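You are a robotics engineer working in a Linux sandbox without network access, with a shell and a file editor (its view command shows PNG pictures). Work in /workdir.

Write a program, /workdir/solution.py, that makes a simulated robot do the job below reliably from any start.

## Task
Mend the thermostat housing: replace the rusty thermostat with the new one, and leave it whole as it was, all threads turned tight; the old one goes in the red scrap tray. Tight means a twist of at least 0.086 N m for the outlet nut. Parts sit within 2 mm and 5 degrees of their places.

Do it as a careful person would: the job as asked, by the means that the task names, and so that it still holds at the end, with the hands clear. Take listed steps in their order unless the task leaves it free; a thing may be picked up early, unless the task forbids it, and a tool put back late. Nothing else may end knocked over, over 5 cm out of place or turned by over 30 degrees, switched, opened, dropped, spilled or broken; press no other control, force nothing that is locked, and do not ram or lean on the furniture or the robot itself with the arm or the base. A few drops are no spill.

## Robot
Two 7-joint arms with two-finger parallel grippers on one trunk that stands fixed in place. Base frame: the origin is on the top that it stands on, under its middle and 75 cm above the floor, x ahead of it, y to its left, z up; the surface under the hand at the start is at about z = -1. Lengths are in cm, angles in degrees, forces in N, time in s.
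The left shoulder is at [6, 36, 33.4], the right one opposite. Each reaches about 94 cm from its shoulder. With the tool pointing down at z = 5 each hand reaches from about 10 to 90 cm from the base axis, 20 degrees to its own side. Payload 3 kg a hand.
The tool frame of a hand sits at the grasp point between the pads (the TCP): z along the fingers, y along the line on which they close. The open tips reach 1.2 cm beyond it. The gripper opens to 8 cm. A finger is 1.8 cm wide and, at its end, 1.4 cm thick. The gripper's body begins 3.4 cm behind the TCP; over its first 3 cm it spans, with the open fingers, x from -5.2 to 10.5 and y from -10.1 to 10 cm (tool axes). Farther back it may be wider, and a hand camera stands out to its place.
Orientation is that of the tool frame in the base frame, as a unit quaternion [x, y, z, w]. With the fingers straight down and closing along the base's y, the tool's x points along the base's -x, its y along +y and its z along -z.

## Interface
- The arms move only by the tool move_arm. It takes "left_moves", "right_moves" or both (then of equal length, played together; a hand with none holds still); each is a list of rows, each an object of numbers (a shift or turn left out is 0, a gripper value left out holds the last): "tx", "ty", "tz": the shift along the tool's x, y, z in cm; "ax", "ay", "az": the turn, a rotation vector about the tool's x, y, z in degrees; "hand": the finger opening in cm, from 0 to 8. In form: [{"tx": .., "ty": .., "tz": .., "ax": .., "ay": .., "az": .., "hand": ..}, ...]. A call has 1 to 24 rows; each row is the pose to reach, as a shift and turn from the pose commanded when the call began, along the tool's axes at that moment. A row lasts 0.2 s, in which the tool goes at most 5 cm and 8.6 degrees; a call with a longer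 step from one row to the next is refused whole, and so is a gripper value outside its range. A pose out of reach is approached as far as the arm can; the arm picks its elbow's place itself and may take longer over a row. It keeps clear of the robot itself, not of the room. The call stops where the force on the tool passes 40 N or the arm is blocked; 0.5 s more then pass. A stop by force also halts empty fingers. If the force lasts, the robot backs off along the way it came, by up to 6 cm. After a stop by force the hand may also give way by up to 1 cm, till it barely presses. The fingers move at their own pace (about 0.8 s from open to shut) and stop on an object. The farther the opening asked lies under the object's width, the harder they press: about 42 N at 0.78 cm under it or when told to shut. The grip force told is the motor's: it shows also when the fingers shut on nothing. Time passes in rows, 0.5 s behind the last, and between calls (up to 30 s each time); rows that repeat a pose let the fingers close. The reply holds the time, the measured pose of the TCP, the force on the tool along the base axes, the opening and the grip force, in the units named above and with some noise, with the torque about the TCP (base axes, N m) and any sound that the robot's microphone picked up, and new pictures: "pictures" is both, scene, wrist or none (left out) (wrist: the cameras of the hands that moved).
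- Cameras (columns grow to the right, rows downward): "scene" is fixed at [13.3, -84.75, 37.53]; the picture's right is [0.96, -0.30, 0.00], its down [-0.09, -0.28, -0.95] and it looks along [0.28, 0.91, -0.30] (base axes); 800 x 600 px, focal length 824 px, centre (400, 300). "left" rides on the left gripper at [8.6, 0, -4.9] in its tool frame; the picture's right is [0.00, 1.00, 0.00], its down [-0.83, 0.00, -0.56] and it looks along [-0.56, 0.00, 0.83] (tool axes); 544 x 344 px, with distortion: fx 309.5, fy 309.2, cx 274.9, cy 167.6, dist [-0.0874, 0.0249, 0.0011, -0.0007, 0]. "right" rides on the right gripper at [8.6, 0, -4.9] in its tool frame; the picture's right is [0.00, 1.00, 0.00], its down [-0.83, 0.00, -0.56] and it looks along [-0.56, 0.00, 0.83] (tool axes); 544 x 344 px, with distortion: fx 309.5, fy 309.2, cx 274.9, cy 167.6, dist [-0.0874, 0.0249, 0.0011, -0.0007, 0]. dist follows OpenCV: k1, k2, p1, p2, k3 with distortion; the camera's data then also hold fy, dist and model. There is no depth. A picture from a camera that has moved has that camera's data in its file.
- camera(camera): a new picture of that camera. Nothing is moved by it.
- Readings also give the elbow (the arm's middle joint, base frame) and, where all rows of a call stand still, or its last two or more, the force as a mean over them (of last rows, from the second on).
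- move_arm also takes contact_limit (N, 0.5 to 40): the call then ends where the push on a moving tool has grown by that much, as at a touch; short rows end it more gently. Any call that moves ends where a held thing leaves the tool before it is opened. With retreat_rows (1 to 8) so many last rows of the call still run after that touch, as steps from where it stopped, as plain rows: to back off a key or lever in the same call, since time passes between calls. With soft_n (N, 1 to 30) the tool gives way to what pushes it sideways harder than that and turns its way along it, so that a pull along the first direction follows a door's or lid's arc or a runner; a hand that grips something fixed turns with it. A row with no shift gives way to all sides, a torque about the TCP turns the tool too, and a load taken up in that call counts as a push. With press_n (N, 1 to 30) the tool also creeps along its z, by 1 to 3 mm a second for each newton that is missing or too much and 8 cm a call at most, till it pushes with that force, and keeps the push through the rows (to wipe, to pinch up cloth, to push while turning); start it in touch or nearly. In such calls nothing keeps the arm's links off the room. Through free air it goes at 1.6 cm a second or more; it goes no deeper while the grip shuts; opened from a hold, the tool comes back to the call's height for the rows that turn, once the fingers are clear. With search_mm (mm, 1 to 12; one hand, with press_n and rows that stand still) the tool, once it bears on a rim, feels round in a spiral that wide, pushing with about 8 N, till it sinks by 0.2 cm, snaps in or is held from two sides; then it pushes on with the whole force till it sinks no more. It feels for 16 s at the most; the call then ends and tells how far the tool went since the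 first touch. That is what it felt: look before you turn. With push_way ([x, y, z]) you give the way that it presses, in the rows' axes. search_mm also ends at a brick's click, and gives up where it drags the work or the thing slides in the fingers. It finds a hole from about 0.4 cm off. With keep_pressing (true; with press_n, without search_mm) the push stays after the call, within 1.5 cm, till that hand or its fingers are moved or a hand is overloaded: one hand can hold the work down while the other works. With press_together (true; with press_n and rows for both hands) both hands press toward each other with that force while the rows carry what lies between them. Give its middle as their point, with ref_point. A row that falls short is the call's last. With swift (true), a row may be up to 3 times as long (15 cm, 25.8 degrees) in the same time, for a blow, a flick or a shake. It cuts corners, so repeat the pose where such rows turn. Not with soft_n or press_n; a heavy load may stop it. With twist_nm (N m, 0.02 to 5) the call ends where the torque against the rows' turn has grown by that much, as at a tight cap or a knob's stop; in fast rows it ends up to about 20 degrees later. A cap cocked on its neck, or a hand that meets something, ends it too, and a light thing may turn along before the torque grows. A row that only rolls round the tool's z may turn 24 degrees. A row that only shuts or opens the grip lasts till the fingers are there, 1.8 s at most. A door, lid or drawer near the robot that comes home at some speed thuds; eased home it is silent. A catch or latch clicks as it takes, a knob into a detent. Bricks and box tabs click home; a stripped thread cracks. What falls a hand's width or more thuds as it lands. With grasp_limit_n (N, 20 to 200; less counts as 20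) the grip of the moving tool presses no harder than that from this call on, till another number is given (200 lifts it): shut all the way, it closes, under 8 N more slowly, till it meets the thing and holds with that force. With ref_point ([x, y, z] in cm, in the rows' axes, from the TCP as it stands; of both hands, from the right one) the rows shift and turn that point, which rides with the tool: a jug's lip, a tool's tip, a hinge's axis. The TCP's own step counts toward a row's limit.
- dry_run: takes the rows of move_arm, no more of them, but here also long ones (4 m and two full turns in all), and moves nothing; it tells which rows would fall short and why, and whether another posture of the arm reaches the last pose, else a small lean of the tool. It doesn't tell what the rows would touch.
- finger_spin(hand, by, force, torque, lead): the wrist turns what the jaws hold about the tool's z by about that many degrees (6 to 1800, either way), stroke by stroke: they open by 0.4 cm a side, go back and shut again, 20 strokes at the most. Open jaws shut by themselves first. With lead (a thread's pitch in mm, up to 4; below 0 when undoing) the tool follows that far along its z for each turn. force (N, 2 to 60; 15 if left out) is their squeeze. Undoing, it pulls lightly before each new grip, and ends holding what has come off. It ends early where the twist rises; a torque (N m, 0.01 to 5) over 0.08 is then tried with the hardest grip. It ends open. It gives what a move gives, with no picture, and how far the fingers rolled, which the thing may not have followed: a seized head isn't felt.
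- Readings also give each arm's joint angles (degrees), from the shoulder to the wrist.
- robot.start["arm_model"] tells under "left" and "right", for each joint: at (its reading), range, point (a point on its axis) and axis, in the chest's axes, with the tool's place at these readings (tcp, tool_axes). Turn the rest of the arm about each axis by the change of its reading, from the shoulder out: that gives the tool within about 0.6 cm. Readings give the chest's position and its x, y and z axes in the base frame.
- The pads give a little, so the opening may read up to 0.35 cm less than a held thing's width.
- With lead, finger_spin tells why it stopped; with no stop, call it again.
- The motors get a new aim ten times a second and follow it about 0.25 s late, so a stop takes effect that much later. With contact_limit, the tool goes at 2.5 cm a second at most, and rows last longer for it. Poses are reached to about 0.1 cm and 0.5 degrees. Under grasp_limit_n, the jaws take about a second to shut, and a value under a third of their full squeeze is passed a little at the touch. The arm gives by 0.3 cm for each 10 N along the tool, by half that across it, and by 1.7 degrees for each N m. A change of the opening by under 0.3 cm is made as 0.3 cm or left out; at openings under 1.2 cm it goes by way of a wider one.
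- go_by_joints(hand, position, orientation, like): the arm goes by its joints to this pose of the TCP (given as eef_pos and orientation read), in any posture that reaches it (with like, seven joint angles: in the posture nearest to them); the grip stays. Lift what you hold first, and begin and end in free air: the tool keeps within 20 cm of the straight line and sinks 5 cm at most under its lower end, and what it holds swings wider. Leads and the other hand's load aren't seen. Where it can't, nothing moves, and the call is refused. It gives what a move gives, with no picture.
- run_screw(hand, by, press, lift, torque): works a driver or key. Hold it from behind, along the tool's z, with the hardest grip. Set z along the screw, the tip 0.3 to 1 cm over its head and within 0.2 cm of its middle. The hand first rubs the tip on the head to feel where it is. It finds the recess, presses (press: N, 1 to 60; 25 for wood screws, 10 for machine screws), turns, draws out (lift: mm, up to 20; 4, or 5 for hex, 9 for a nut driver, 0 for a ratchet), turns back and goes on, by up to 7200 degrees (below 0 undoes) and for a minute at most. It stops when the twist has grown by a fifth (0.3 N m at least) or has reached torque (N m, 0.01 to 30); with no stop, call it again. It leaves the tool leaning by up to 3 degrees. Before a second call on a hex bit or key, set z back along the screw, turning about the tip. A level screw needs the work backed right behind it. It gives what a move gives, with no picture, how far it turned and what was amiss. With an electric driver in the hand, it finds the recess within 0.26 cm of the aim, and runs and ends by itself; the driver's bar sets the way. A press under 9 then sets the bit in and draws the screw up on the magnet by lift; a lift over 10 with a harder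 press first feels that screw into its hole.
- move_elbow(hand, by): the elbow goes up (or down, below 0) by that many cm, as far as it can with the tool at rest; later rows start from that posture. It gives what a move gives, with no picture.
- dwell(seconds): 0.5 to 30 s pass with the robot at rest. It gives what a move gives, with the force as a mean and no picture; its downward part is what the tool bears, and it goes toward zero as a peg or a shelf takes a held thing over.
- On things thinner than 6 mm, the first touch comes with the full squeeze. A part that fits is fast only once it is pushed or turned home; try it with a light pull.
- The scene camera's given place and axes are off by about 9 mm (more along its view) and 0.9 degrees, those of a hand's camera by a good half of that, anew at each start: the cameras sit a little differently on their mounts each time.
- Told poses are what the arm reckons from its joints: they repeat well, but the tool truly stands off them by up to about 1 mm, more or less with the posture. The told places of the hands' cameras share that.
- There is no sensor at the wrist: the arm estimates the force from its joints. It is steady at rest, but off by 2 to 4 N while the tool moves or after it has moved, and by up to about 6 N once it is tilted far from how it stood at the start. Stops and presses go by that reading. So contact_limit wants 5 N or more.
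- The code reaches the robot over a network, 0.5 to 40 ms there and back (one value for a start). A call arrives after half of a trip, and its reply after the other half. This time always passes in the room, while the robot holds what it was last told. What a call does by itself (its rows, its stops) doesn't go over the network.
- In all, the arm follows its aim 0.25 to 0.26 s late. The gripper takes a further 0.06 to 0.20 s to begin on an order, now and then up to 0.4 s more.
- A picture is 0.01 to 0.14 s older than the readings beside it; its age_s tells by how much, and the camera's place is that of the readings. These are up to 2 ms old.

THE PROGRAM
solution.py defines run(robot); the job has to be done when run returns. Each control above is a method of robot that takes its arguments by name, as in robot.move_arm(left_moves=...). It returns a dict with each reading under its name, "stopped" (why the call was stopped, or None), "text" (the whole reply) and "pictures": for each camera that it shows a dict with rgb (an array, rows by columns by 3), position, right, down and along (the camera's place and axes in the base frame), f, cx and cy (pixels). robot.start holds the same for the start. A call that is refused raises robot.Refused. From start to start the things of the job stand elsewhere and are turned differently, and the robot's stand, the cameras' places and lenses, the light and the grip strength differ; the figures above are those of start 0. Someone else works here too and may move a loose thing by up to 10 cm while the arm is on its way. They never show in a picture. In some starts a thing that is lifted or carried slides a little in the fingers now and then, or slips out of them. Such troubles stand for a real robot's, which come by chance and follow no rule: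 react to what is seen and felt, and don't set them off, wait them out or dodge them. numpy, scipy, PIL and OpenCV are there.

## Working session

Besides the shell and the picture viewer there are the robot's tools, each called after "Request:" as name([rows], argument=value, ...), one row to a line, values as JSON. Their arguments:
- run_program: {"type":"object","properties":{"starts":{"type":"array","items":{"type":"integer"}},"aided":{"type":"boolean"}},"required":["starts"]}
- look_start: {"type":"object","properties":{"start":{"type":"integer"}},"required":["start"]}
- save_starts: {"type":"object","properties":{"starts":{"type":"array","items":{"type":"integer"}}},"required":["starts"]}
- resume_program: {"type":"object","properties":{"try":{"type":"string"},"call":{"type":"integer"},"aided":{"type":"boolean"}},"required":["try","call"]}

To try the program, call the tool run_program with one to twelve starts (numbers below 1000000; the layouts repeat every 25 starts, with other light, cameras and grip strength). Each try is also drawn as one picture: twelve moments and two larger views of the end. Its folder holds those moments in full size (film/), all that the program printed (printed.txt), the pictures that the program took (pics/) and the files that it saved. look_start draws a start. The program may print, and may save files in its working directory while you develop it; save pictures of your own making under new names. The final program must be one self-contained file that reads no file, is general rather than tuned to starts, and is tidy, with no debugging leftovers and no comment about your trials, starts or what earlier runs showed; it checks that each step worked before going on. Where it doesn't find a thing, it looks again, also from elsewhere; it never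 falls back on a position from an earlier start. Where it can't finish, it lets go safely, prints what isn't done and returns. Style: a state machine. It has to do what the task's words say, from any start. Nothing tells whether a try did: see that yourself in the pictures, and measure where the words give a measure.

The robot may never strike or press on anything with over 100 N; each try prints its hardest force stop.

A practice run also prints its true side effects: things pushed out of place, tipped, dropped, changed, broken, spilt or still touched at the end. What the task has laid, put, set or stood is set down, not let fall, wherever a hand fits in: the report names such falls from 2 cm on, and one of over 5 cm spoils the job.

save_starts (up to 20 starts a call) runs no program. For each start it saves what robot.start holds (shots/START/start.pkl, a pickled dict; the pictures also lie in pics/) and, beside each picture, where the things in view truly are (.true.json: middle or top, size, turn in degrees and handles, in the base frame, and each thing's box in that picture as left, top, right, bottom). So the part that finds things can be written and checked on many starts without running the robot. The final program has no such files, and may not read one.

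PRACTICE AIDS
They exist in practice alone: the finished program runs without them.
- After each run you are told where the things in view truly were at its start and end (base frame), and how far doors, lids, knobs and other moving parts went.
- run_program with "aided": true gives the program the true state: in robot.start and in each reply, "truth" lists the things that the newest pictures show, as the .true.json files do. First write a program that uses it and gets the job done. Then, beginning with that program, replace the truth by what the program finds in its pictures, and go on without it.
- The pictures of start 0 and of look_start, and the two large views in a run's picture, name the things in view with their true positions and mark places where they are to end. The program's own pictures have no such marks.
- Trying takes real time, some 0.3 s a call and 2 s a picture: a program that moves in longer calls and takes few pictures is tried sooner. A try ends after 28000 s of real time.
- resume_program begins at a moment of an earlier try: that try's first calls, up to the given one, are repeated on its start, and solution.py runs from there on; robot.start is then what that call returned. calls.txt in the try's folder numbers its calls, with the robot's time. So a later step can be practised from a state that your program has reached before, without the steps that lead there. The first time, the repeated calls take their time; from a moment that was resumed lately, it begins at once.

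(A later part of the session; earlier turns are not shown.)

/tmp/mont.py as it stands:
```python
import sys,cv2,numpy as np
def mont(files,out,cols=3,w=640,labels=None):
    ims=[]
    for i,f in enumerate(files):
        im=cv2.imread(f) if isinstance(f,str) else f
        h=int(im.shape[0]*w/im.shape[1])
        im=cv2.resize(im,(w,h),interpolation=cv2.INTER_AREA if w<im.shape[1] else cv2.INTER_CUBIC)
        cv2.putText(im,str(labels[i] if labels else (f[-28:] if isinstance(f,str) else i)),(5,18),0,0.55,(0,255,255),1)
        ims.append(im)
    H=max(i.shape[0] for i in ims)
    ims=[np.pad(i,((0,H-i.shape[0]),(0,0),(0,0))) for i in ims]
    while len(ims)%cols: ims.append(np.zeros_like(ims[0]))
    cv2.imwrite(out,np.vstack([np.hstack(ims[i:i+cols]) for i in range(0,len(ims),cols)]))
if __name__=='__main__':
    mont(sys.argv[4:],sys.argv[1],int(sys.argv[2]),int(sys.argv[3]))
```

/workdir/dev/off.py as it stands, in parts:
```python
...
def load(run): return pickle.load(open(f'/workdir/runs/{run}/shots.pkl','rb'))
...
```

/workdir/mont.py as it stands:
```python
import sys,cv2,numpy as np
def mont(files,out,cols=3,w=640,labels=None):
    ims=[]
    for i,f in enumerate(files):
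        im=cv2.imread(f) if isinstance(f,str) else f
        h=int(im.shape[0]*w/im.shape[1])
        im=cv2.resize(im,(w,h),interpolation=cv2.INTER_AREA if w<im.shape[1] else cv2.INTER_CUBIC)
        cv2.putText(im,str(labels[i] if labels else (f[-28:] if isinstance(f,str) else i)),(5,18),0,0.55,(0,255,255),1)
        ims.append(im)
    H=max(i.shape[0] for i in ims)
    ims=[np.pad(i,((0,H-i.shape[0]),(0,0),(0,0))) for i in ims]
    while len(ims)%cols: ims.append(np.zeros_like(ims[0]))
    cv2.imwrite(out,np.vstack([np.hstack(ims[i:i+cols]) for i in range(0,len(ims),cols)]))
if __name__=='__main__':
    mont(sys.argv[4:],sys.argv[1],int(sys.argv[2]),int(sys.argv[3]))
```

```bash
cd /workdir; cat src/d_solid.py src/e_parts.py
```

```text
# ---------------------------------------------------------------- the things' shapes

def frame_at(position, yaw=0.0):
    frame = np.eye(4)
    frame[:3, :3], frame[:3, 3] = turn_z(yaw), position
    return frame


def nudge(change):
    """The frame of a shift and a rotation vector in radians."""
    frame = frame_at(change[:3])
    frame[:3, :3] = Rotation.from_rotvec(change[3:]).as_matrix()
    return frame


def carried(frame, points):
    return points @ frame[:3, :3].T + frame[:3, 3]


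def within(frame, points):
    return (points - frame[:3, 3]) @ frame[:3, :3]


class Solid:
    """A convex piece of one paint. Only the outline of a crisp one is measured."""

    def __init__(self, paint, corners, crisp=True):
        self.paint, self.corners, self.crisp = paint, np.asarray(corners, float), crisp
        self.faces = np.unique(ConvexHull(self.corners).equations.round(5), axis=0)
        self.centre = self.corners.mean(0)
        self.radius = np.linalg.norm(self.corners - self.centre, axis=1).max()

    def hit(self, origin, rays):
        """How far each unit ray goes before it meets the solid."""
        lengths = np.full(len(rays), np.inf)
        toward = self.centre - origin
        near = rays @ toward > np.sqrt(max(toward @ toward - self.radius ** 2, 0))
        if near.any():
            slope = rays[near] @ self.faces[:, :3].T + 1e-12
            reach = -(self.faces[:, :3] @ origin + self.faces[:, 3]) / slope
            enter, leave = np.where(slope < 0, reach, 0).max(1), np.where(slope > 0, reach, np.inf).min(1)
            lengths[near] = np.where(enter < leave, enter, np.inf)
        return lengths


def rings(profile, sides):
    around = heading(np.arange(sides) * 360 / sides)
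    return np.concatenate([np.column_stack([radius * around, np.full(sides, z)]) for radius, z in profile])


def post(paint, *profile, at=(0, 0), sides=24, crisp=True):
    """An upright solid from (radius, height) pairs."""
    return Solid(paint, rings(profile, sides) + (*at, 0), crisp)


def spout(paint, *profile, angle, height, crisp=True):
    """A level solid from (radius, distance from the middle) pairs."""
    return Solid(paint, carried(frame_at((0, 0, height), angle), rings(profile, 16)[:, [2, 1, 0]]), crisp)


def block(paint, xs, ys, zs, crisp=True):
    return Solid(paint, [(x, y, z) for x in xs for y in ys for z in zs], crisp)


class Thing:
    """Something rigid, and the frame in which it was last known to be."""

    def __init__(self, name, solids, frame=None):
        self.name, self.solids, self.frame = name, solids, frame
        self.corners = np.vstack([solid.corners for solid in solids])
        self.radius = np.linalg.norm(self.corners[:, :2], axis=1).max()

    @property
    def place(self):
        return self.frame[:3, 3]

    @property
    def yaw(self):
        return bearing(self.frame[:, 0])

    @property
    def lean(self):
        return np.degrees(np.arccos(np.clip(self.frame[2, 2], -1, 1)))


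def first_hits(things, origin, targets):
    """For the rays toward the targets: the solids that they may meet, which one each meets (-1: none), and where."""
    rays = targets - origin
    rays /= np.linalg.norm(rays, axis=1, keepdims=True)
    solids, lengths = [], [np.full(len(rays), 1e6)]
    for thing in things:
        local = within(thing.frame, origin), rays @ thing.frame[:3, :3]
        solids += thing.solids
        lengths += [solid.hit(*local) for solid in thing.solids]
    return solids, np.argmin(lengths, 0) - 1, origin + np.min(lengths, 0)[:, None] * rays


STUD_ANGLES = np.array([0.0, 120.0, 240.0])
STUDS = 5.0 * heading(STUD_ANGLES)
THERMOSTAT_SEAT, OUTLET_SEAT, NUT_SEAT, STUD_TOP = 2.2, 5.2, 7.2, 8.3
PITCH, THREAD_TURNS = 0.125, 6
TRAY_FLOOR = 0.4


def webs(paint, zs):
    corners = block(paint, (3.3, 4.3), (-0.3, 0.3), zs).corners
    return [Solid(paint, corners @ turn_z(angle).T, crisp=False) for angle in STUD_ANGLES]


def thermostat_solids(metal, rubber):
    return [post(metal, (1.4, 0), (1.4, 2.6), crisp=False), post(rubber, (2.7, 2.6), (2.7, 2.83), sides=36),
            post(metal, (2.37, 2.83), (2.37, 2.85), sides=36), post(metal, (1.0, 2.83), (1.0, 3.9), (0.82, 4.1)),
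            post('rust', (0.3, 4.1), (0.3, 4.15), sides=12)]


def finger_solids(gap):
    solids = []
    for ys in np.outer([1, -1], gap / 2 + np.array([0, 0.4, 0.94, 1.43, 2.2])):
        solids += [block('black', (-0.87, 0.87), ys[:2], (-3, 1), crisp=False),
                   block('black', (-0.87, 0.87), ys[1:3], (-3, 1)), block('grey', (-0.87, 0.87), ys[2:4], (-0.6, 1)),
                   block('grey', (-1, 1), ys[2::2], (-3, -0.6), crisp=False)]
    return solids


HOUSING = [block('grey', (-4.4, 6.2), (-6.5, 6.5), (0, 0.65)), post('grey', (3.47, 0.65), (3.47, 5.2), sides=36),
           spout('grey', (1.41, 3), (1.41, 7.5), angle=180, height=2.8),
           spout('grey', (0.9, 3), (0.9, 8), angle=-60, height=2.8),
           spout('brass', (1.0, 3.3), (1.0, 4.6), angle=60, height=2.8, crisp=False),
           spout('green', (0.75, 4.6), (0.75, 6.62), angle=60, height=2.8), *webs('grey', (0.65, 4.8)),
           *(post('grey', (0.92, 0.65), (0.92, 5.2), at=stud) for stud in STUDS),
           *(post('grey', (0.39, 5.2), (0.39, 8.1), (0.26, STUD_TOP), at=stud, sides=16) for stud in STUDS)]
OUTLET = [post('black', (3.49, 0), (3.49, 0.6), sides=36), post('black', (2.45, 0.6), (2.45, 1.7)),
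          post('black', (1.6, 1.7), (1.6, 5.5)), post('black', (1.71, 5.5), (1.59, 6)), *webs('black', (0, 1.2)),
          *(post('black', (0.92, 0), (0.92, 2), at=stud) for stud in STUDS)]
NUT = [post('brass', (0.85, 0), (0.85, 0.12)),
       Solid('brass', np.vstack([rings([(0.75, 0.12), (0.75, 1.0)], 6), rings([(0.62, 1.1)], 18)]))]
TRAY = [Solid('red', np.vstack([rings([(0.6, 0), (1.2, 3)], 12) + (x, y, 0) for x in (-6.3, 6.3) for y in (-4.3, 4.3)]))]
LEAFLET = [Solid('card', [(x, y, z) for y in (-21, 21) for x, z in ((0, 0), (0.3, 0), (13.6, 26.5))]),
           block('card', (0.3, 19.3), (-21, 21), (0, 0.3), crisp=False)]
```

```bash
cd /workdir; cat src/f_see.py; cat dev/off.py; cat /tmp/t2.py
```

```text
# ---------------------------------------------------------------- seeing

# Mean and spread of log(red / green), log(blue / green) and log brightness, each relative to the blue table top.
PAINTS = {
    'table': ((0.0, 0.0, -0.1), (0.06, 0.055, 0.5)),
    'grey': ((0.20, -0.24, 0.45), (0.06, 0.07, 0.40)),
    'black': ((0.19, -0.20, -0.9), (0.08, 0.09, 0.45)),
    'brass': ((0.38, -0.85, 0.25), (0.08, 0.22, 0.5)),
    'rust': ((0.75, -0.7, -0.15), (0.18, 0.2, 0.5)),
    'green': ((-0.85, -0.85, 0.0), (0.35, 0.25, 0.5)),
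    'red': ((1.4, -0.25, -0.4), (0.35, 0.15, 0.55))}


class Picture:
    """A hand camera's picture, with the odds of each paint at each pixel."""

    def __init__(self, shot, arm):
        self.arm = arm
        self.told = frame_at(shot['position'])
        self.told[:3, :3] = np.column_stack([shot['right'], shot['down'], shot['along']])
        self.focus, self.centre = np.array([shot['f'], shot['fy']]), np.array([shot['cx'], shot['cy']])
        self.distortion = shot['dist']
        self.fingers = Thing('fingers', finger_solids(arm.gap), arm.frame)
        self.rgb = cv2.GaussianBlur(np.float32(shot['rgb']), (0, 0), 0.7)
        red, green, blue = np.moveaxis(np.log(self.rgb + 4), 2, 0)
        colour = np.stack([red - green, blue - green, (red + green + blue) / 3], -1)
        bluish = (blue - red > 0.13) & (blue > green + 0.03) & (green > 3.6)
        if bluish.mean() > 0.03:
            arm.table_colour = np.median(colour[bluish], 0)
        colour -= arm.table_colour
        odds = [(1 + (((colour - np.float32(mean)) / np.float32(spread)) ** 2).sum(2) / 8) ** -5.5 / np.prod(spread)
                for mean, spread in PAINTS.values()]
        self.odds = dict(zip(PAINTS, np.float32(odds / (sum(odds) + 1e-3))))
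        self.odds['card'] = self.odds['grey'] + self.odds['black']
        self.clear = np.ones(self.rgb.shape[:2], np.float32)
        for solid in self.fingers.solids:
            corners = self.pixels(carried(arm.frame, solid.corners * (1, 1, 1.3)))
            cv2.fillConvexPoly(self.clear, cv2.convexHull(np.int32(corners)), 0)

    @property
    def frame(self):
        return self.told @ nudge(self.arm.mount)

    def pixels(self, points):
        local = within(self.frame, points)
        x, y = np.moveaxis(local[..., :2] / np.maximum(local[..., 2:], 0.1), -1, 0)
        k1, k2, p1, p2, _ = self.distortion
        r2 = np.minimum(x * x + y * y, 2)
        scale = 1 + k1 * r2 + k2 * r2 * r2 + 2 * (p1 * np.clip(y, -2, 2) + p2 * np.clip(x, -2, 2))
        return np.stack([x * scale + p2 * r2, y * scale + p1 * r2], -1) * self.focus + self.centre

    def shows(self, pixels, margin=0):
        return ((pixels >= margin) & (pixels <= np.subtract(self.rgb.shape[1::-1], 1 + margin))).all(-1)

    def outline(self, things, others, spacing):
        """Points on the things' visible outlines, the step of one pixel outward at each, and the paint inside."""
        camera = self.frame
        points, steps, owners = [np.zeros((0, 3))], [np.zeros((0, 3))], []
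        for index, (thing, solid) in enumerate((thing, solid) for thing in things for solid in thing.solids):
            corners = carried(thing.frame, solid.corners)
            local = within(camera, corners)
            if not solid.crisp or local[:, 2].min() < 0.5:
                continue
            flat = local[:, :2] / local[:, 2:] * self.focus
            hull = cv2.convexHull(np.float32(flat), returnPoints=False)[:, 0]
            after = np.roll(hull, -1)
            lengths = np.minimum(np.linalg.norm(flat[after] - flat[hull], axis=1), 600)
            along = np.interp(np.arange(0.5, lengths.sum(), spacing), np.r_[0, lengths.cumsum()], range(len(hull) + 1))
            edge = along.astype(int)
            tangents = corners[after[edge]] - corners[hull[edge]]
            found = corners[hull[edge]] + (along - edge)[:, None] * tangents
            outward = np.cross(tangents, found - camera[:3, 3])
            size = within(camera, found)[:, 2:] / self.focus[0]
            points.append(found)
            steps.append(size * outward / np.linalg.norm(outward, axis=1, keepdims=True))
            owners += [index] * len(found)
        points, steps, owners = np.concatenate(points), np.concatenate(steps), np.array(owners, int)
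        seen = self.shows(self.pixels(points), 4)
        points, steps, owners = points[seen], steps[seen], owners[seen]
        targets = np.concatenate([points + offset * steps for offset in (-0.5, 0.5, 2.5)])
        solids, met, _ = first_hits([*things, *others], camera[:3, 3], targets)
        paints = np.array([solid.paint for solid in solids] + [''])
        inner, outer, beyond = met.reshape(3, -1)
        keep = (inner == owners) & (paints[outer] != paints[owners]) & (paints[beyond] == paints[outer])
        return points[keep], steps[keep], paints[owners[keep]]

    def edges(self, points, steps, paints, reach):
        """How many pixels outward of each outline point the picture has its edge, and how sure that is."""
        offsets = np.arange(-reach - 3, reach + 4)
        where = np.float32(self.pixels(points[:, None] + offsets[:, None] * steps[:, None]))
        colours = cv2.remap(self.rgb, where, None, cv2.INTER_LINEAR, borderMode=cv2.BORDER_REPLICATE)
        odds = np.zeros(where.shape[:2])
        for paint in set(paints):
            odds[paints == paint] = cv2.remap(self.odds[paint], where[paints == paint], None, cv2.INTER_LINEAR)
        slope = np.linalg.norm(colours[:, 3:-1] - colours[:, 1:-3], axis=2)
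        before, here, after = slope[:, :-2], slope[:, 1:-1], slope[:, 2:]
        inside, outside = np.maximum(odds[:, :-6], odds[:, 1:-5]), np.minimum(odds[:, 5:-1], odds[:, 6:])
        sure = (here > before) * (here >= after) * here / (here + 10) * np.clip(1.5 * (inside - outside), 0, 1)
        best = np.arange(len(points)), np.argmax(sure / (1 + (offsets[3:-3] / reach) ** 2), 1)
        shift = 0.5 * (after - before)[best] / np.maximum((2 * here - before - after)[best], 1e-3)
        return offsets[3:-3][best[1]] + np.clip(shift, -0.5, 0.5), sure[best]


def align(pictures, things, others, freedom, calibrate=False, reaches=(10, 6, 4, 3, 2)):
    """Move the things as one till their outlines lie on the pictures' edges. Returns the share that does.

    The freedom is how far they may shift and turn, along the base's axes. Calibrating also moves the camera's mount.
    """
    arm = pictures[0].arm
    frames, pivot = [thing.frame for thing in things], frame_at(things[0].place)
    leeway = np.r_[freedom[:3], np.radians(freedom[3:]), np.repeat([0.4, 0.01], 3) * calibrate]
    change, share = np.r_[np.zeros(6), arm.mount * calibrate], 0.0
    for reach in reaches:
        rows, misses, weights = [], [], []
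        for picture in pictures:
            jobs = [(things, [*others, picture.fingers], 1)] + [([picture.fingers], [*things, *others], 0)] * calibrate
            for measured, hiding, moves in jobs:
                points, steps, paints = picture.outline(measured, hiding, 3.0)
                if len(points):
                    miss, sure = picture.edges(points, steps, paints, reach)
                    gain = steps / (steps ** 2).sum(1, keepdims=True)
                    own = gain @ picture.frame[:3, :3]
                    rows.append(np.hstack([moves * gain, moves * np.cross(points - things[0].place, gain),
                                           -own, -np.cross(within(picture.frame, points), own)]))
                    misses.append(miss)
                    weights.append(sure)
        if sum(map(len, rows)) < 10:
            return 0.0
        rows, misses, weights = np.concatenate(rows), np.concatenate(misses), np.concatenate(weights)
        wanted, scaled, left = misses + rows @ change, rows * leeway, misses
        for scale in reach * np.array([1, 0.5, 0.3, 0.3]):
            weighted = scaled.T * weights / (1 + (left / scale) ** 2) ** 2 / 2.0
            change = leeway * np.linalg.solve(weighted @ scaled + np.eye(12), weighted @ wanted)
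            left = wanted - rows @ change
        share = np.mean((abs(left) < 1.2) & (weights > 0.15))
        for thing, frame in zip(things, frames):
            thing.frame = pivot @ nudge(change[:6]) @ np.linalg.inv(pivot) @ frame
        if calibrate:
            arm.mount = change[6:]
    return share


def plan_view(pictures, points, paints):
    """The odds of each paint at a grid of points, over all the pictures that show them."""
    total, count = [0.03] * len(paints), 0.1
    for picture in pictures:
        where = np.float32(picture.pixels(points))
        shown = cv2.remap(picture.clear, where, None, cv2.INTER_NEAREST)
        total = [known + shown * cv2.remap(picture.odds[paint], where, None, cv2.INTER_LINEAR)
                 for known, paint in zip(total, paints)]
        count = count + shown
    return [known / count for known in total]


def probes(thing, eye, ground):
    """Points on a thing and on the ground round it as seen from the eye, and their paints."""
    corners = carried(thing.frame, thing.corners)
    floor = corners[:, 2].min()
    shadow = (eye + (corners - eye) * (eye[2] - floor) / (eye[2] - corners[:, 2:]))[:, :2]
    margin = 0.16 * np.ptp(shadow, axis=0)
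    xs, ys = np.linspace(shadow.min(0) - margin, shadow.max(0) + margin, 30).T
    targets = np.stack([*np.meshgrid(xs, ys), np.full((30, 30), floor)], -1).reshape(-1, 3)
    solids, met, points = first_hits([thing], eye, targets)
    away = ndimage.distance_transform_edt(met.reshape(30, 30) < 0).ravel()
    around = (away > 1.2) & (away < 3.2)
    paints = [solids[index].paint for index in met[met >= 0]] + [ground] * around.sum()
    return np.vstack([points[met >= 0], targets[around]]), paints


def likely_frames(pictures, thing, frames, span, cell, ground='table', count=3):
    """The best matches of a thing's paints among the frames, each shifted by up to span in x and y."""
    centre = frames[0][:3, 3]
    eye = pictures[0].frame[:3, 3] if len(pictures) == 1 else centre + (0, 0, 200)
    sets = [probes(Thing(thing.name, thing.solids, frame), eye, ground) for frame in frames]
    sets = [(np.int32(np.round((points - centre) / (cell, cell, 2 * cell))), paints) for points, paints in sets]
    pad = max(abs(cells[:, :2]).max() for cells, _ in sets)
    half = np.int32(np.divide(span, cell))
    grid = np.stack(np.meshgrid(*(cell * np.arange(-n - pad, n + pad + 1) for n in half), 0, indexing='ij'), -1)
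    wanted = {(level, paint) for cells, paints in sets for level, paint in zip(cells[:, 2], paints)}
    layers = {}
    for level in {level for level, _ in wanted}:
        keys = [key for key in wanted if key[0] == level]
        points = grid[:, :, 0] + centre + (0, 0, 2 * cell * level)
        layers.update(zip(keys, plan_view(pictures, points, [paint for _, paint in keys])))
    scores = []
    for cells, paints in sets:
        sums = {paint: np.zeros(2 * half + 1, np.float32) for paint in set(paints)}
        for (i, j, level), paint in zip(cells + (pad, pad, 0), paints):
            sums[paint] += layers[level, paint][i:i + 2 * half[0] + 1, j:j + 2 * half[1] + 1]
        scores.append(np.average([np.log(0.05 + total / paints.count(paint)) for paint, total in sums.items()], 0,
                                 [min(paints.count(paint), 8) for paint in sums]))
    best, which, found = np.max(scores, 0), np.argmax(scores, 0), []
    for _ in range(count):
        i, j = np.unravel_index(best.argmax(), best.shape)
        found.append((np.exp(best[i, j]), frame_at((*cell * ((i, j) - half), 0)) @ frames[which[i, j]]))
        cv2.circle(best, (int(j), int(i)), int(thing.radius / cell), -9, -1)
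    return found
import pickle, sys, time, glob
sys.path.insert(0,'/workdir')
from mont import mont
for _f in ('a_head','b_kin','c_arm','d_solid','e_parts','f_see'):
    try: exec(compile(open(f'/workdir/src/{_f}.py').read(),_f,'exec'))
    except FileNotFoundError: pass
np.set_printoptions(precision=2,suppress=True,linewidth=200)
class FakeArm:
    def __init__(s): s.mount=np.zeros(6); s.table_colour=np.array([-0.17,0.15,4.2])
def load(run): return pickle.load(open(f'/workdir/runs/{run}/shots.pkl','rb'))
def pic(s,arm):
    arm.gap=s['gap']; arm.frame=frame_at(s['pos']); arm.frame[:3,:3]=s['axes']
    return Picture(s['pic'],arm)
def tru(s,name): return [np.array([*t.get('centre',t.get('top')),t['yaw'],t.get('tilt',0),t.get('foot_top_z',[0])[0]]) for t in s['truth'] if t['name']==name]
COL=dict(table=(160,80,20),grey=(170,170,170),black=(20,20,20),brass=(0,220,255),amber=(0,140,255),rust=(20,70,140),green=(0,200,0),red=(0,0,220),white=(255,255,255))
def classes(p): return np.uint8(sum(p.odds[k][...,None]*np.array(COL[k]) for k in p.odds))
def draw(p,things,k=3,fingers=True,reach=3):
    im=cv2.resize(np.uint8(np.clip((p.rgb[...,::-1]/255)**0.7*255,0,255)),None,fx=k,fy=k,interpolation=cv2.INTER_CUBIC)
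    pts,st,pa=p.outline(list(things)+[p.fingers]*fingers,[],3.0)
    if len(pts):
        m,s=p.edges(pts,st,pa,reach)
        for u,mi,si in zip(p.pixels(pts),m,s):
            cv2.circle(im,tuple(np.int32(np.round(((u+.5)*k-.5)*8))),10 if k>1.5 else 6,(0,255,0) if si>.15 and abs(mi)<1.2 else (0,0,255) if si>.15 else (255,0,255),-1,cv2.LINE_AA,3)
    return im
exec(open('/workdir/dev/off.py').read())
ims=[]
for f in sorted(glob.glob('/workdir/runs/019*')):
    run=f.split('/')[-1]
    if len(sys.argv)>1 and run[9:] not in sys.argv[1:]: continue
    S=load(run)[:8]; arms={k:FakeArm() for k in SIDES}; t0=time.time()
    P=[pic(s,arms[s['side']]) for s in S]
    for k in (0,4): align(P[k:k+4],[Thing('n',NUT,frame_at((0,0,500)))],[],(0,)*6,True,(30,20,10,5,3))
    print(run,arms['left'].mount[:3],arms['right'].mount[:3],round(time.time()-t0,1))
    TH=[]
    for name,sol,yaws,cell,c,span in (('thermostat housing',HOUSING+[Solid(s.paint,s.corners+(0,0,5.2),s.crisp) for s in OUTLET]+[Solid(s.paint,s.corners+(*u,7.2)) for s in NUT for u in STUDS],range(0,360,12),0.6,(20,0),(28,55)),('new thermostat',thermostat_solids('grey','black'),[0],0.3,(20,0),(28,55)),('red scrap tray',TRAY,range(0,180,15),0.8,(20,0),(28,55)),('leaflet',LEAFLET,range(0,360,6),1.2,(15,0),(40,45))):
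        t0=time.time(); th=Thing(name,sol); o=''
        tr=[t for s in S for t in tru(s,name)]; tr=tr[0] if tr else np.zeros(6)
        if name=='thermostat housing': tr[3]+=90; tr[:2]+=(turn_z(tr[3])@[.63,.43,0])[:2]
        if name=='leaflet': tr[3]+=90; tr[:2]-=9.65*heading(tr[3])
        C=likely_frames(P,th,[frame_at((*c,-0.7),y) for y in yaws],span,cell,count=2); t1=time.time()-t0
        for sc,F in C[::-1]:
            th.frame=F; e0=th.place[:2]-tr[:2]; y0=wrap(th.yaw-tr[3])
            sh=align(P,[th],[],(2,2,.5,0,0,10),reaches=(8,5,3,2))
            o=f' | {sc:.2f} {sh:.2f} {e0} {y0:.0f} -> {th.place-(*tr[:2],tr[5])} {wrap(th.yaw-tr[3]):.1f}'+o
        TH.append(th); print(f'   {name[-8:]:8s} {t1:.1f}s',o)
    if len(sys.argv)>1: ims+=[draw(P[i],TH,1.2) for i in (1,2,3,5,6,7)]
if ims: mont(ims,'/workdir/view/m.png',3,652)
```

```bash
cd /workdir; cat dev/aid.py dev/e7.py dev/e8.py dev/e10.py dev/e13.py; cat mont.py /tmp/v.py; python -c "
import json
L=json.load(open('dev/layouts.json'))
print(type(L)); 
for k,v in (L.items() if isinstance(L,dict) else enumerate(L)): print(k,v)
" | cut -c1-260
```

```text
import pickle, time
np.set_printoptions(precision=2, suppress=True, linewidth=200)
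SHOTS = []
def snap(arm, tag=''):
    rep = arm.robot.camera(camera=arm.side)
    SHOTS.append(dict(tag=tag, side=arm.side, pic=rep['pictures'][arm.side], pos=arm.position, axes=arm.axes, gap=arm.gap, truth=rep.get('truth')))
    pickle.dump(SHOTS, open('shots.pkl', 'wb'))
    return rep
def show(arm, tag=''):
    skip = ('clock', 'left', 'right', 'chest')
    ex = ' | '.join(l for l in arm.reply['text'].split('\n') if not l.startswith(skip))
    print(tag, 't', arm.reply['clock'], arm.measured(), 'gap', arm.gap, arm.reply[arm.side + '_grasp_force'], 'F', arm.force, arm.twist, ex)
def true(rep, name):
    return [np.array([*t.get('centre', t.get('top')), t['yaw'], t.get('tilt', 0)]) for t in rep['truth'] if t['name'] == name]
def strokes(arm, n, way):
    lead = 0.125 / 6
    while n > 0:
        m = min(3, n); n -= m
        poses, op = [], []
        p = arm.pose
        for j in range(m):
            for i in (0, 1, 2, 3): poses.append(p + [0, 0, way * lead * i / 3, way * 20 * i, 0]); op.append(1.1)
            p = raised(p, way * lead)
            for i in (3, 2, 1, 0): poses.append(turned(p, way * 20 * i)); op.append(1.85)
        if arm.play(poses, op): show(arm, 'STOP')
def orbit(arm, p, z, yaws, tag, back=0):
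    for y in yaws:
        arm.move([*(np.array(p[:2]) - back * heading(y)), z, y, 0]); snap(arm, tag)
def run(robot):
    L, R = Arm(robot, 'left'), Arm(robot, 'right')
    for a in (L, R): a.move([*a.pose[:2], 40, *a.pose[3:]])
    print(R.take_posture([-80, 5, 0, 105, 0, 70, 0])); show(R)
    print(L.take_posture([60, -22, 0, 135, 0, 67, 0])); show(L)
    nuts = true(robot.start, 'outlet nut'); c = np.mean(nuts, 0)[:2]; z0 = -1.0
    new = true(robot.start, 'new thermostat')[0]
    L.move([*c, 16, -60, 0])
    orbit(L, c, 12.5, (-20, -80, -140, -200, -255), 'whole')
    spots = [(31, -17), (31, 3), (27, -20)]
    for n, y0, spot in zip(nuts, (-176, -56, -116), spots):
        L.move([*L.pose[:2], 13, *L.pose[3:]], [*n[:2], 13, y0 - 30, 0], opening=2.1)
        n = min(true(L.reply, 'outlet nut'), key=lambda t: np.linalg.norm(t[:2] - n[:2]))
        L.settle(np.array([*n[:2], 9.2, y0 - 30, 0])); snap(L, 'overnut')
        L.feel([*n[:2], 7.75, y0 - 30, 0]); show(L, 'at nut'); snap(L, 'atnut')
        strokes(L, 30, 1)
        for k in range(10):
            L.jaws(0); p = L.pose
            L.play([raised(p, 0.1), raised(p, 0.2), raised(p, 0.3), raised(p, 0.3)]); show(L, 'pull %d' % (30 + 2 * k))
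            t = min(true(L.reply, 'outlet nut'), key=lambda t: np.linalg.norm(t[:2] - n[:2])); hs = true(L.reply, 'thermostat housing')[0]
            print('   ', t, hs); snap(L, 'pull')
            if hs[4] == 0 and hs[2] < 3.25 and t[2] > 7.6: break
            L.move(p, step=0.15); L.jaws(1.85); strokes(L, 2, 1)
        L.move(raised(L.pose, 1.5), step=0.5); snap(L, 'heldnut')
        L.move([*L.pose[:2], 12.5, *L.pose[3:]], [*spot, 12.5, -45 if spot[1] < 0 else -135, 0])
        L.move([*spot, z0 + 2.3, *L.pose[3:]]); snap(L, 'heldnut')
        print(L.feel([*spot, z0 + 1.0, *L.pose[3:]], step=0.1)); show(L, 'down')
        L.jaws(3.0); snap(L, 'tablenut'); L.move(raised(L.pose, 3)); snap(L, 'tablenut')
        print(true(L.reply, 'outlet nut'))
    L.move([*L.pose[:2], 13, *L.pose[3:]], opening=8)
    orbit(L, c, 12.5, (-20, -80, -140, -200), 'nonuts')
    L.move([*c, 12.5, -116, 0], opening=5)
    L.feel([*c, 9.0, -116, 0], step=0.5); snap(L, 'atoutlet'); L.jaws(0); show(L, 'outlet')
    L.move(raised(L.pose, 4.0), step=0.5); show(L, 'lifted'); snap(L, 'heldoutlet')
    print(true(L.reply, 'water outlet'), true(L.reply, 'thermostat housing'))
    L.move([33, -30, 13.0, -90, 0]); L.move([33, -30, 4.6, -90, 0]); snap(L, 'heldoutlet')
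    print(L.feel([33, -30, 3.2, -90, 0], step=0.1)); show(L, 'down'); L.jaws(6)
    L.move(raised(L.pose, 4), opening=8); snap(L, 'tableoutlet')
    orbit(L, (33, -30), 8, (-40, -130), 'tableoutlet')
    L.move(raised(L.pose, 4))
    orbit(L, new, 6, (-130, -70, -10), 'new')
    L.move(raised(L.pose, 6))
    orbit(L, c, 10, (-20, -80, -140, -200), 'open')
    L.move([*c, 10, -116, 0], opening=3.6)
    print(L.feel([*c, 5.9, -116, 0], step=0.4)); snap(L, 'atold'); L.jaws(0); show(L, 'old')
    L.move(raised(L.pose, 7.0), step=0.7); show(L, 'lifted'); snap(L, 'heldold')
    print(true(L.reply, 'rusty thermostat'), true(L.reply, 'thermostat housing'))
    L.move([18.5, 8, 13, -100, 0]); L.move([18.5, 8, 5, -100, 0]); snap(L, 'heldold')
    print(L.feel([18.5, 8, 3.3, -100, 0], step=0.1)); show(L, 'down'); L.jaws(5)
    L.move(raised(L.pose, 4)); snap(L, 'tray'); L.move(raised(L.pose, 5), opening=8); snap(L, 'tray')
    orbit(L, c, 10, (-20, -80, -140, -200), 'empty')
def run(robot):
    L = Arm(robot, 'left'); z0 = -1.0; R = Arm(robot, 'right')
    def centre():
        hs = true(L.reply, 'thermostat housing')[0]
        return hs[:2] + (turn_z(hs[3] + 86) @ [0.6, 0.47, 0])[:2], hs[3]
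    L.move([22, -12, 12, -70, 0]); L.reply = dict(L.reply, truth=snap(L, 'open')['truth'])
    c, hy = centre(); print(c, hy, true(L.reply, 'rusty thermostat'))
    c = np.array([21.36, -6.17])
    L.move([*c, 10, -114, 0], opening=3.6)
    print(L.feel([*c, 5.9, -114, 0], step=0.4)); L.jaws(0); show(L, 'old')
    L.move(raised(L.pose, 7.0), step=0.7); show(L, 'lifted')
    L.move([18.5, 8, 13, -90, 0]); L.move([18.5, 8, 5, -90, 0])
    print(L.feel([18.5, 8, 3.3, -90, 0], step=0.1)); show(L, 'down'); L.jaws(5)
    L.move(raised(L.pose, 8))
    L.move([*c, 12, -160, 0], [22.6, -26.7, 12, -160, 0], [22.6, -26.7, 6, -160, 0], opening=3.6); snap(L, 'new')
    print(L.feel([22.6, -26.7, 3.7, -160, 0], step=0.4)); snap(L, 'atnew'); L.jaws(0); show(L, 'new')
    L.move([22.6, -26.7, 13, -160, 0], [*c, 13, -114, 0]); snap(L, 'heldnew')
    L.settle(np.array([*(c + [0.1, 0]), 9.5, -114, 0])); snap(L, 'heldnew')
    print(L.feel([*(c + [0.1, 0]), 5.0, -114, 0], step=0.2)); show(L, 'seated'); snap(L, 'heldnew'); L.jaws(3.6)
    L.move(raised(L.pose, 4), opening=3.6); snap(L, 'fitted'); print(true(L.reply, 'new thermostat'), true(L.reply, 'thermostat housing'))
    orbit(L, c, 10, (-20, -80, -140, -200), 'fitted')
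    L.move([*c, 13, -90, 0], [33, -30, 13, -90, 0], [33, -30, 8, -90, 0], opening=5); snap(L, 'tableoutlet')
    L.feel([33, -30, 3.8, -90, 0], step=0.5); L.jaws(0); show(L, 'outlet')
    L.move([33, -30, 13, -90, 0]); L.settle(np.array([21.24, -6.21, 12.6, -115.8, 0])); snap(L, 'heldoutlet')
    print(true(L.reply, 'water outlet'))
    print(L.feel([21.24, -6.21, 8.3, -115.8, 0], step=0.2)); show(L, 'seated'); L.jaws(5); snap(L, 'atoutlet')
    print(true(L.reply, 'water outlet'), true(L.reply, 'thermostat housing'))
    L.move(raised(L.pose, 4), [27.05, -20, 13, -105, 0], [27.05, -20, 3, -105, 0]); L.jaws(2.4); snap(L, 'tablenut')
    L.feel([27.05, -20, 0.55, -105, 0]); L.jaws(0); show(L, 'nut')
    L.move([27.05, -20, 12.5, -105, 0])
    c, hy = centre()
    n = c + 5 * heading(hy + 90 + 120)
    L.move([*n, 12.5, -24, 0]); L.settle(np.array([*n, 9.4, -24, 0])); snap(L, 'heldnut')
    nut = lambda: (min(true(L.reply, 'outlet nut'), key=lambda t: np.linalg.norm(t[:2] - n[:2])), true(L.reply, 'thermostat housing')[0])
    print(n, nut())
    print(L.feel([*n, 7.9, -24, 0], step=0.06, limit=6)); show(L, 'on stud'); print(nut()); snap(L, 'onstud')
    L.move(raised(L.pose, 0.05))
    for k in range(11):
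        strokes(L, 3, -1); show(L, str(3 * k + 3)); print('   ', nut())
        if k % 2 == 0: snap(L, 'screw')
def run(robot):
    L = Arm(robot, 'left'); n = np.array([18.47, -2.06])
    nut = lambda: (min(true(L.reply, 'outlet nut'), key=lambda t: np.linalg.norm(t[:2] - n[:2])), true(L.reply, 'thermostat housing')[0])
    p = np.array([*n, 7.78, -24, 0]); L.move(p); snap(L, 'tight')
    done = False
    for k in range(9):
        L.jaws(1.1); q = raised(p, -0.45); L.move(q, step=0.15); show(L, 'pressed')
        for i in range(1, 7):
            L.play([turned(q, -10 * i)]); print(k, i, L.measured(), L.force, L.twist, *nut(), L.reply['text'].count('sound'))
            if nut()[1][3] < -88: done = True; break
        if done: break
        L.play([turned(p, -60), turned(p, -60), turned(p, -40), turned(p, -20), p], [1.1, 1.85, 1.85, 1.85, 1.85])
    snap(L, 'tight')
    for j in range(8):
        L.play([turned(L.pose, -1)]); print('pressed', L.measured(), L.force, L.twist, *nut())
    L.move(raised(L.pose, 0.45), step=0.15)
    for j in range(10):
        L.play([turned(L.pose, -1)]); print('free', L.measured(), L.force, L.twist, *nut())
    L.move(raised(L.pose, -1.0), step=0.15)
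    for j in range(12):
        L.play([turned(L.pose, -3)]); show(L, 'hard'); print('     ', *nut())
    L.move(raised(L.pose, 1.0), step=0.15); L.jaws(1.85)
    for j in range(10):
        L.play([turned(L.pose, 1)]); print('open', L.measured(), L.force, L.twist, *nut())
def run(robot):
    L, R = Arm(robot, 'left'), Arm(robot, 'right')
    for a in (L, R):
        a.move([*a.pose[:2], 42, *a.pose[3:]], [36, 30 * a.sign, 42, 0, 0])
    for a in (L, R):
        for y in (0, 60, 120, 180):
            a.move([36, 30 * a.sign, 42, -a.sign * y, 0], turn=22); snap(a, 'survey')
        a.move([36, 30 * a.sign, 42, -a.sign * 60, 0], turn=22)
    print(R.take_posture([-90, 0, 0, 110, 0, 70, 0]), L.take_posture([60, -22, 0, 135, 0, 67, 0])); snap(L, 'ready')
    robot.camera(camera='scene')
    rng = np.random.default_rng(int(abs(robot.start['left_eef_pos'][0]) * 100)); out = []
    t0 = time.time()
    for k in range(70):
        g = np.array([rng.uniform(-2, 30), rng.uniform(-48, 48), 3, rng.uniform(-230, 40), rng.choice([0, 0, 0, 20, -20, 40, -40])])
        path = [L.pose, [30, 0, 25, *g[3:]], raised(g, 9), g]
        poses = np.concatenate([np.linspace(a, b, n + 1)[1:] for a, b, n in zip(path[:-1], path[1:], (4, 14, 6))])
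        try: text = robot.dry_run(left_moves=L.rows(poses))['text']
        except robot.Refused as e: text = 'refused ' + str(e)
        out.append((poses, text, L.joints, R.joints))
    print(time.time() - t0)
    pickle.dump(out, open('probes.pkl', 'wb'))
import sys,cv2,numpy as np
def mont(files,out,cols=3,w=640,labels=None):
    ims=[]
    for i,f in enumerate(files):
        im=cv2.imread(f) if isinstance(f,str) else f
        h=int(im.shape[0]*w/im.shape[1])
        im=cv2.resize(im,(w,h),interpolation=cv2.INTER_AREA if w<im.shape[1] else cv2.INTER_CUBIC)
        cv2.putText(im,str(labels[i] if labels else (f[-28:] if isinstance(f,str) else i)),(5,18),0,0.55,(0,255,255),1)
        ims.append(im)
    H=max(i.shape[0] for i in ims)
    ims=[np.pad(i,((0,H-i.shape[0]),(0,0),(0,0))) for i in ims]
    while len(ims)%cols: ims.append(np.zeros_like(ims[0]))
    cv2.imwrite(out,np.vstack([np.hstack(ims[i:i+cols]) for i in range(0,len(ims),cols)]))
if __name__=='__main__':
    mont(sys.argv[4:],sys.argv[1],int(sys.argv[2]),int(sys.argv[3]))
import pickle,sys,cv2
sys.path.insert(0,'/workdir')
from mont import mont
S=pickle.load(open(f'/workdir/runs/{sys.argv[1]}/shots.pkl','rb'))
idx=[int(i) for i in sys.argv[4:]] or range(len(S))
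print([(i,s['tag']) for i,s in enumerate(S)])
mont([S[i]['pic']['rgb'][...,::-1].copy() for i in idx],'/workdir/view/m.png',int(sys.argv[2]),int(sys.argv[3]),[f"{i} {S[i]['tag']}" for i in idx])
<class 'dict'>
0 {'c': [21.3, -6.3], 'yaw': -86.0, 'new': [22.6, -26.7], 'tray': [17.3, 9.8, -78.0], 'leaf': [49.9, -9.6, -67.0]}
1 {'c': [20.5, -11.4], 'yaw': -72.0, 'new': [33.2, -25.9], 'tray': [15.0, 21.2, -80.0], 'leaf': [50.0, -8.7, -75.0]}
2 {'c': [19.9, -11.3], 'yaw': -105.0, 'new': [22.9, -30.5], 'tray': [19.8, 11.5, -87.0], 'leaf': [47.7, -26.1, -80.0]}
3 {'c': [11.8, 16.5], 'yaw': -48.0, 'new': [16.4, -3.9], 'tray': [25.7, 36.3, -96.0], 'leaf': [51.0, 16.9, -84.0]}
4 {'c': [22.1, -21.2], 'yaw': -59.0, 'new': [27.1, -37.0], 'tray': [17.6, 10.2, -77.0], 'leaf': [43.4, -2.7, -66.0]}
5 {'c': [18.8, 12.2], 'yaw': -154.0, 'new': [10.3, -10.1], 'tray': [29.1, 39.6, -105.0], 'leaf': [44.5, -4.2, -107.0]}
6 {'c': [7.5, -13.8], 'yaw': -22.0, 'new': [26.5, -10.4], 'tray': [11.4, 13.3, -81.0], 'leaf': [44.8, -17.0, -87.0]}
57 {'c': [18.0, 17.1], 'yaw': 42.0, 'new': [2.8, 17.6], 'tray': [4.4, -14.3, 84.0], 'leaf': None}
8 {'c': [21.1, -2.3], 'yaw': -116.0, 'new': [11.7, -22.4], 'tray': [19.6, 18.7, -88.0], 'leaf': [44.7, 0.2, -85.0]}
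9 {'c': [22.6, -11.1], 'yaw': -99.0, 'new': [9.5, -22.5], 'tray': [24.7, 16.0, -99.0], 'leaf': [48.5, -13.6, -91.0]}
10 {'c': [10.3, 17.8], 'yaw': -31.0, 'new': [15.1, -2.2], 'tray': [22.1, 38.9, -92.0], 'leaf': [49.5, 12.5, -83.0]}
11 {'c': [22.3, -17.9], 'yaw': -42.0, 'new': [7.0, -11.3], 'tray': [21.3, 19.6, -93.0], 'leaf': [45.1, -4.1, -90.0]}
37 {'c': [8.7, 17.2], 'yaw': -68.0, 'new': [11.5, -7.4], 'tray': [24.6, 41.8, -98.0], 'leaf': [49.6, 22.5, -104.0]}
13 {'c': [18.5, 17.9], 'yaw': 43.0, 'new': [0.6, 16.2], 'tray': [10.4, -11.9, 91.0], 'leaf': None}
38 {'c': [11.5, -17.5], 'yaw': -137.0, 'new': [29.4, -15.9], 'tray': [19.6, 12.3, -89.0], 'leaf': [49.3, -2.8, -90.0]}
14 {'c': [16.2, -17.3], 'yaw': -125.0, 'new': [32.4, -11.2], 'tray': [23.3, 26.6, -94.0], 'leaf': [52.5, 8.3, -91.0]}
15 {'c': [9.8, -19.4], 'yaw': -67.0, 'new': [24.4, -46.2], 'tray': [21.1, 7.2, -102.0], 'leaf': [44.0, -22.3, -95.0]}
16 {'c': [18.7, -11.6], 'yaw': -146.0, 'new': [18.9, -29.1], 'tray': [20.5, 8.0, -93.0], 'leaf': [47.3, -20.4, -91.0]}
17 {'c': [16.2, 11.1], 'yaw': -120.0, 'new': [11.5, -20.8], 'tray': [25.6, 29.3, -103.0], 'leaf': [44.2, -12.4, -106.0]}
18 {'c': [10.8, -16.9], 'yaw': -101.0, 'new': [20.4, 6.1], 'tray': [13.8, 19.0, -81.0], 'leaf': [45.0, 2.6, -78.0]}
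19 {'c': [16.7, 14.3], 'yaw': -68.0, 'new': [20.6, -4.9], 'tray': [27.3, 36.6, -101.0], 'leaf': [48.7, -5.7, -100.0]}
20 {'c': [20.8, -4.6], 'yaw': -100.0, 'new': [21.8, -21.1], 'tray': [20.6, 20.0, -90.0], 'leaf': [46.0, -7.5, -86.0]}
21 {'c': [22.4, -8.3], 'yaw': -112.0, 'new': [3.1, -16.3], 'tray': [19.8, 18.9, -90.0], 'leaf': [43.8, 4.1, -86.0]}
22 {'c': [20.4, -18.9], 'yaw': -153.0, 'new': [22.0, -38.8], 'tray': None, 'leaf': [42.9, -1.2, -81.0]}
23 {'c': [16.1, 10.0], 'yaw': 119.0, 'new': [-1.4, 19.8], 'tray': [3.3, -13.8, -173.0], 'leaf': None}
24 {'c': [23.9, -3.3], 'yaw': -78.0, 'new': [13.0, -22.4], 'tray': None, 'leaf': [46.0, 0.0, -101.0]}
```

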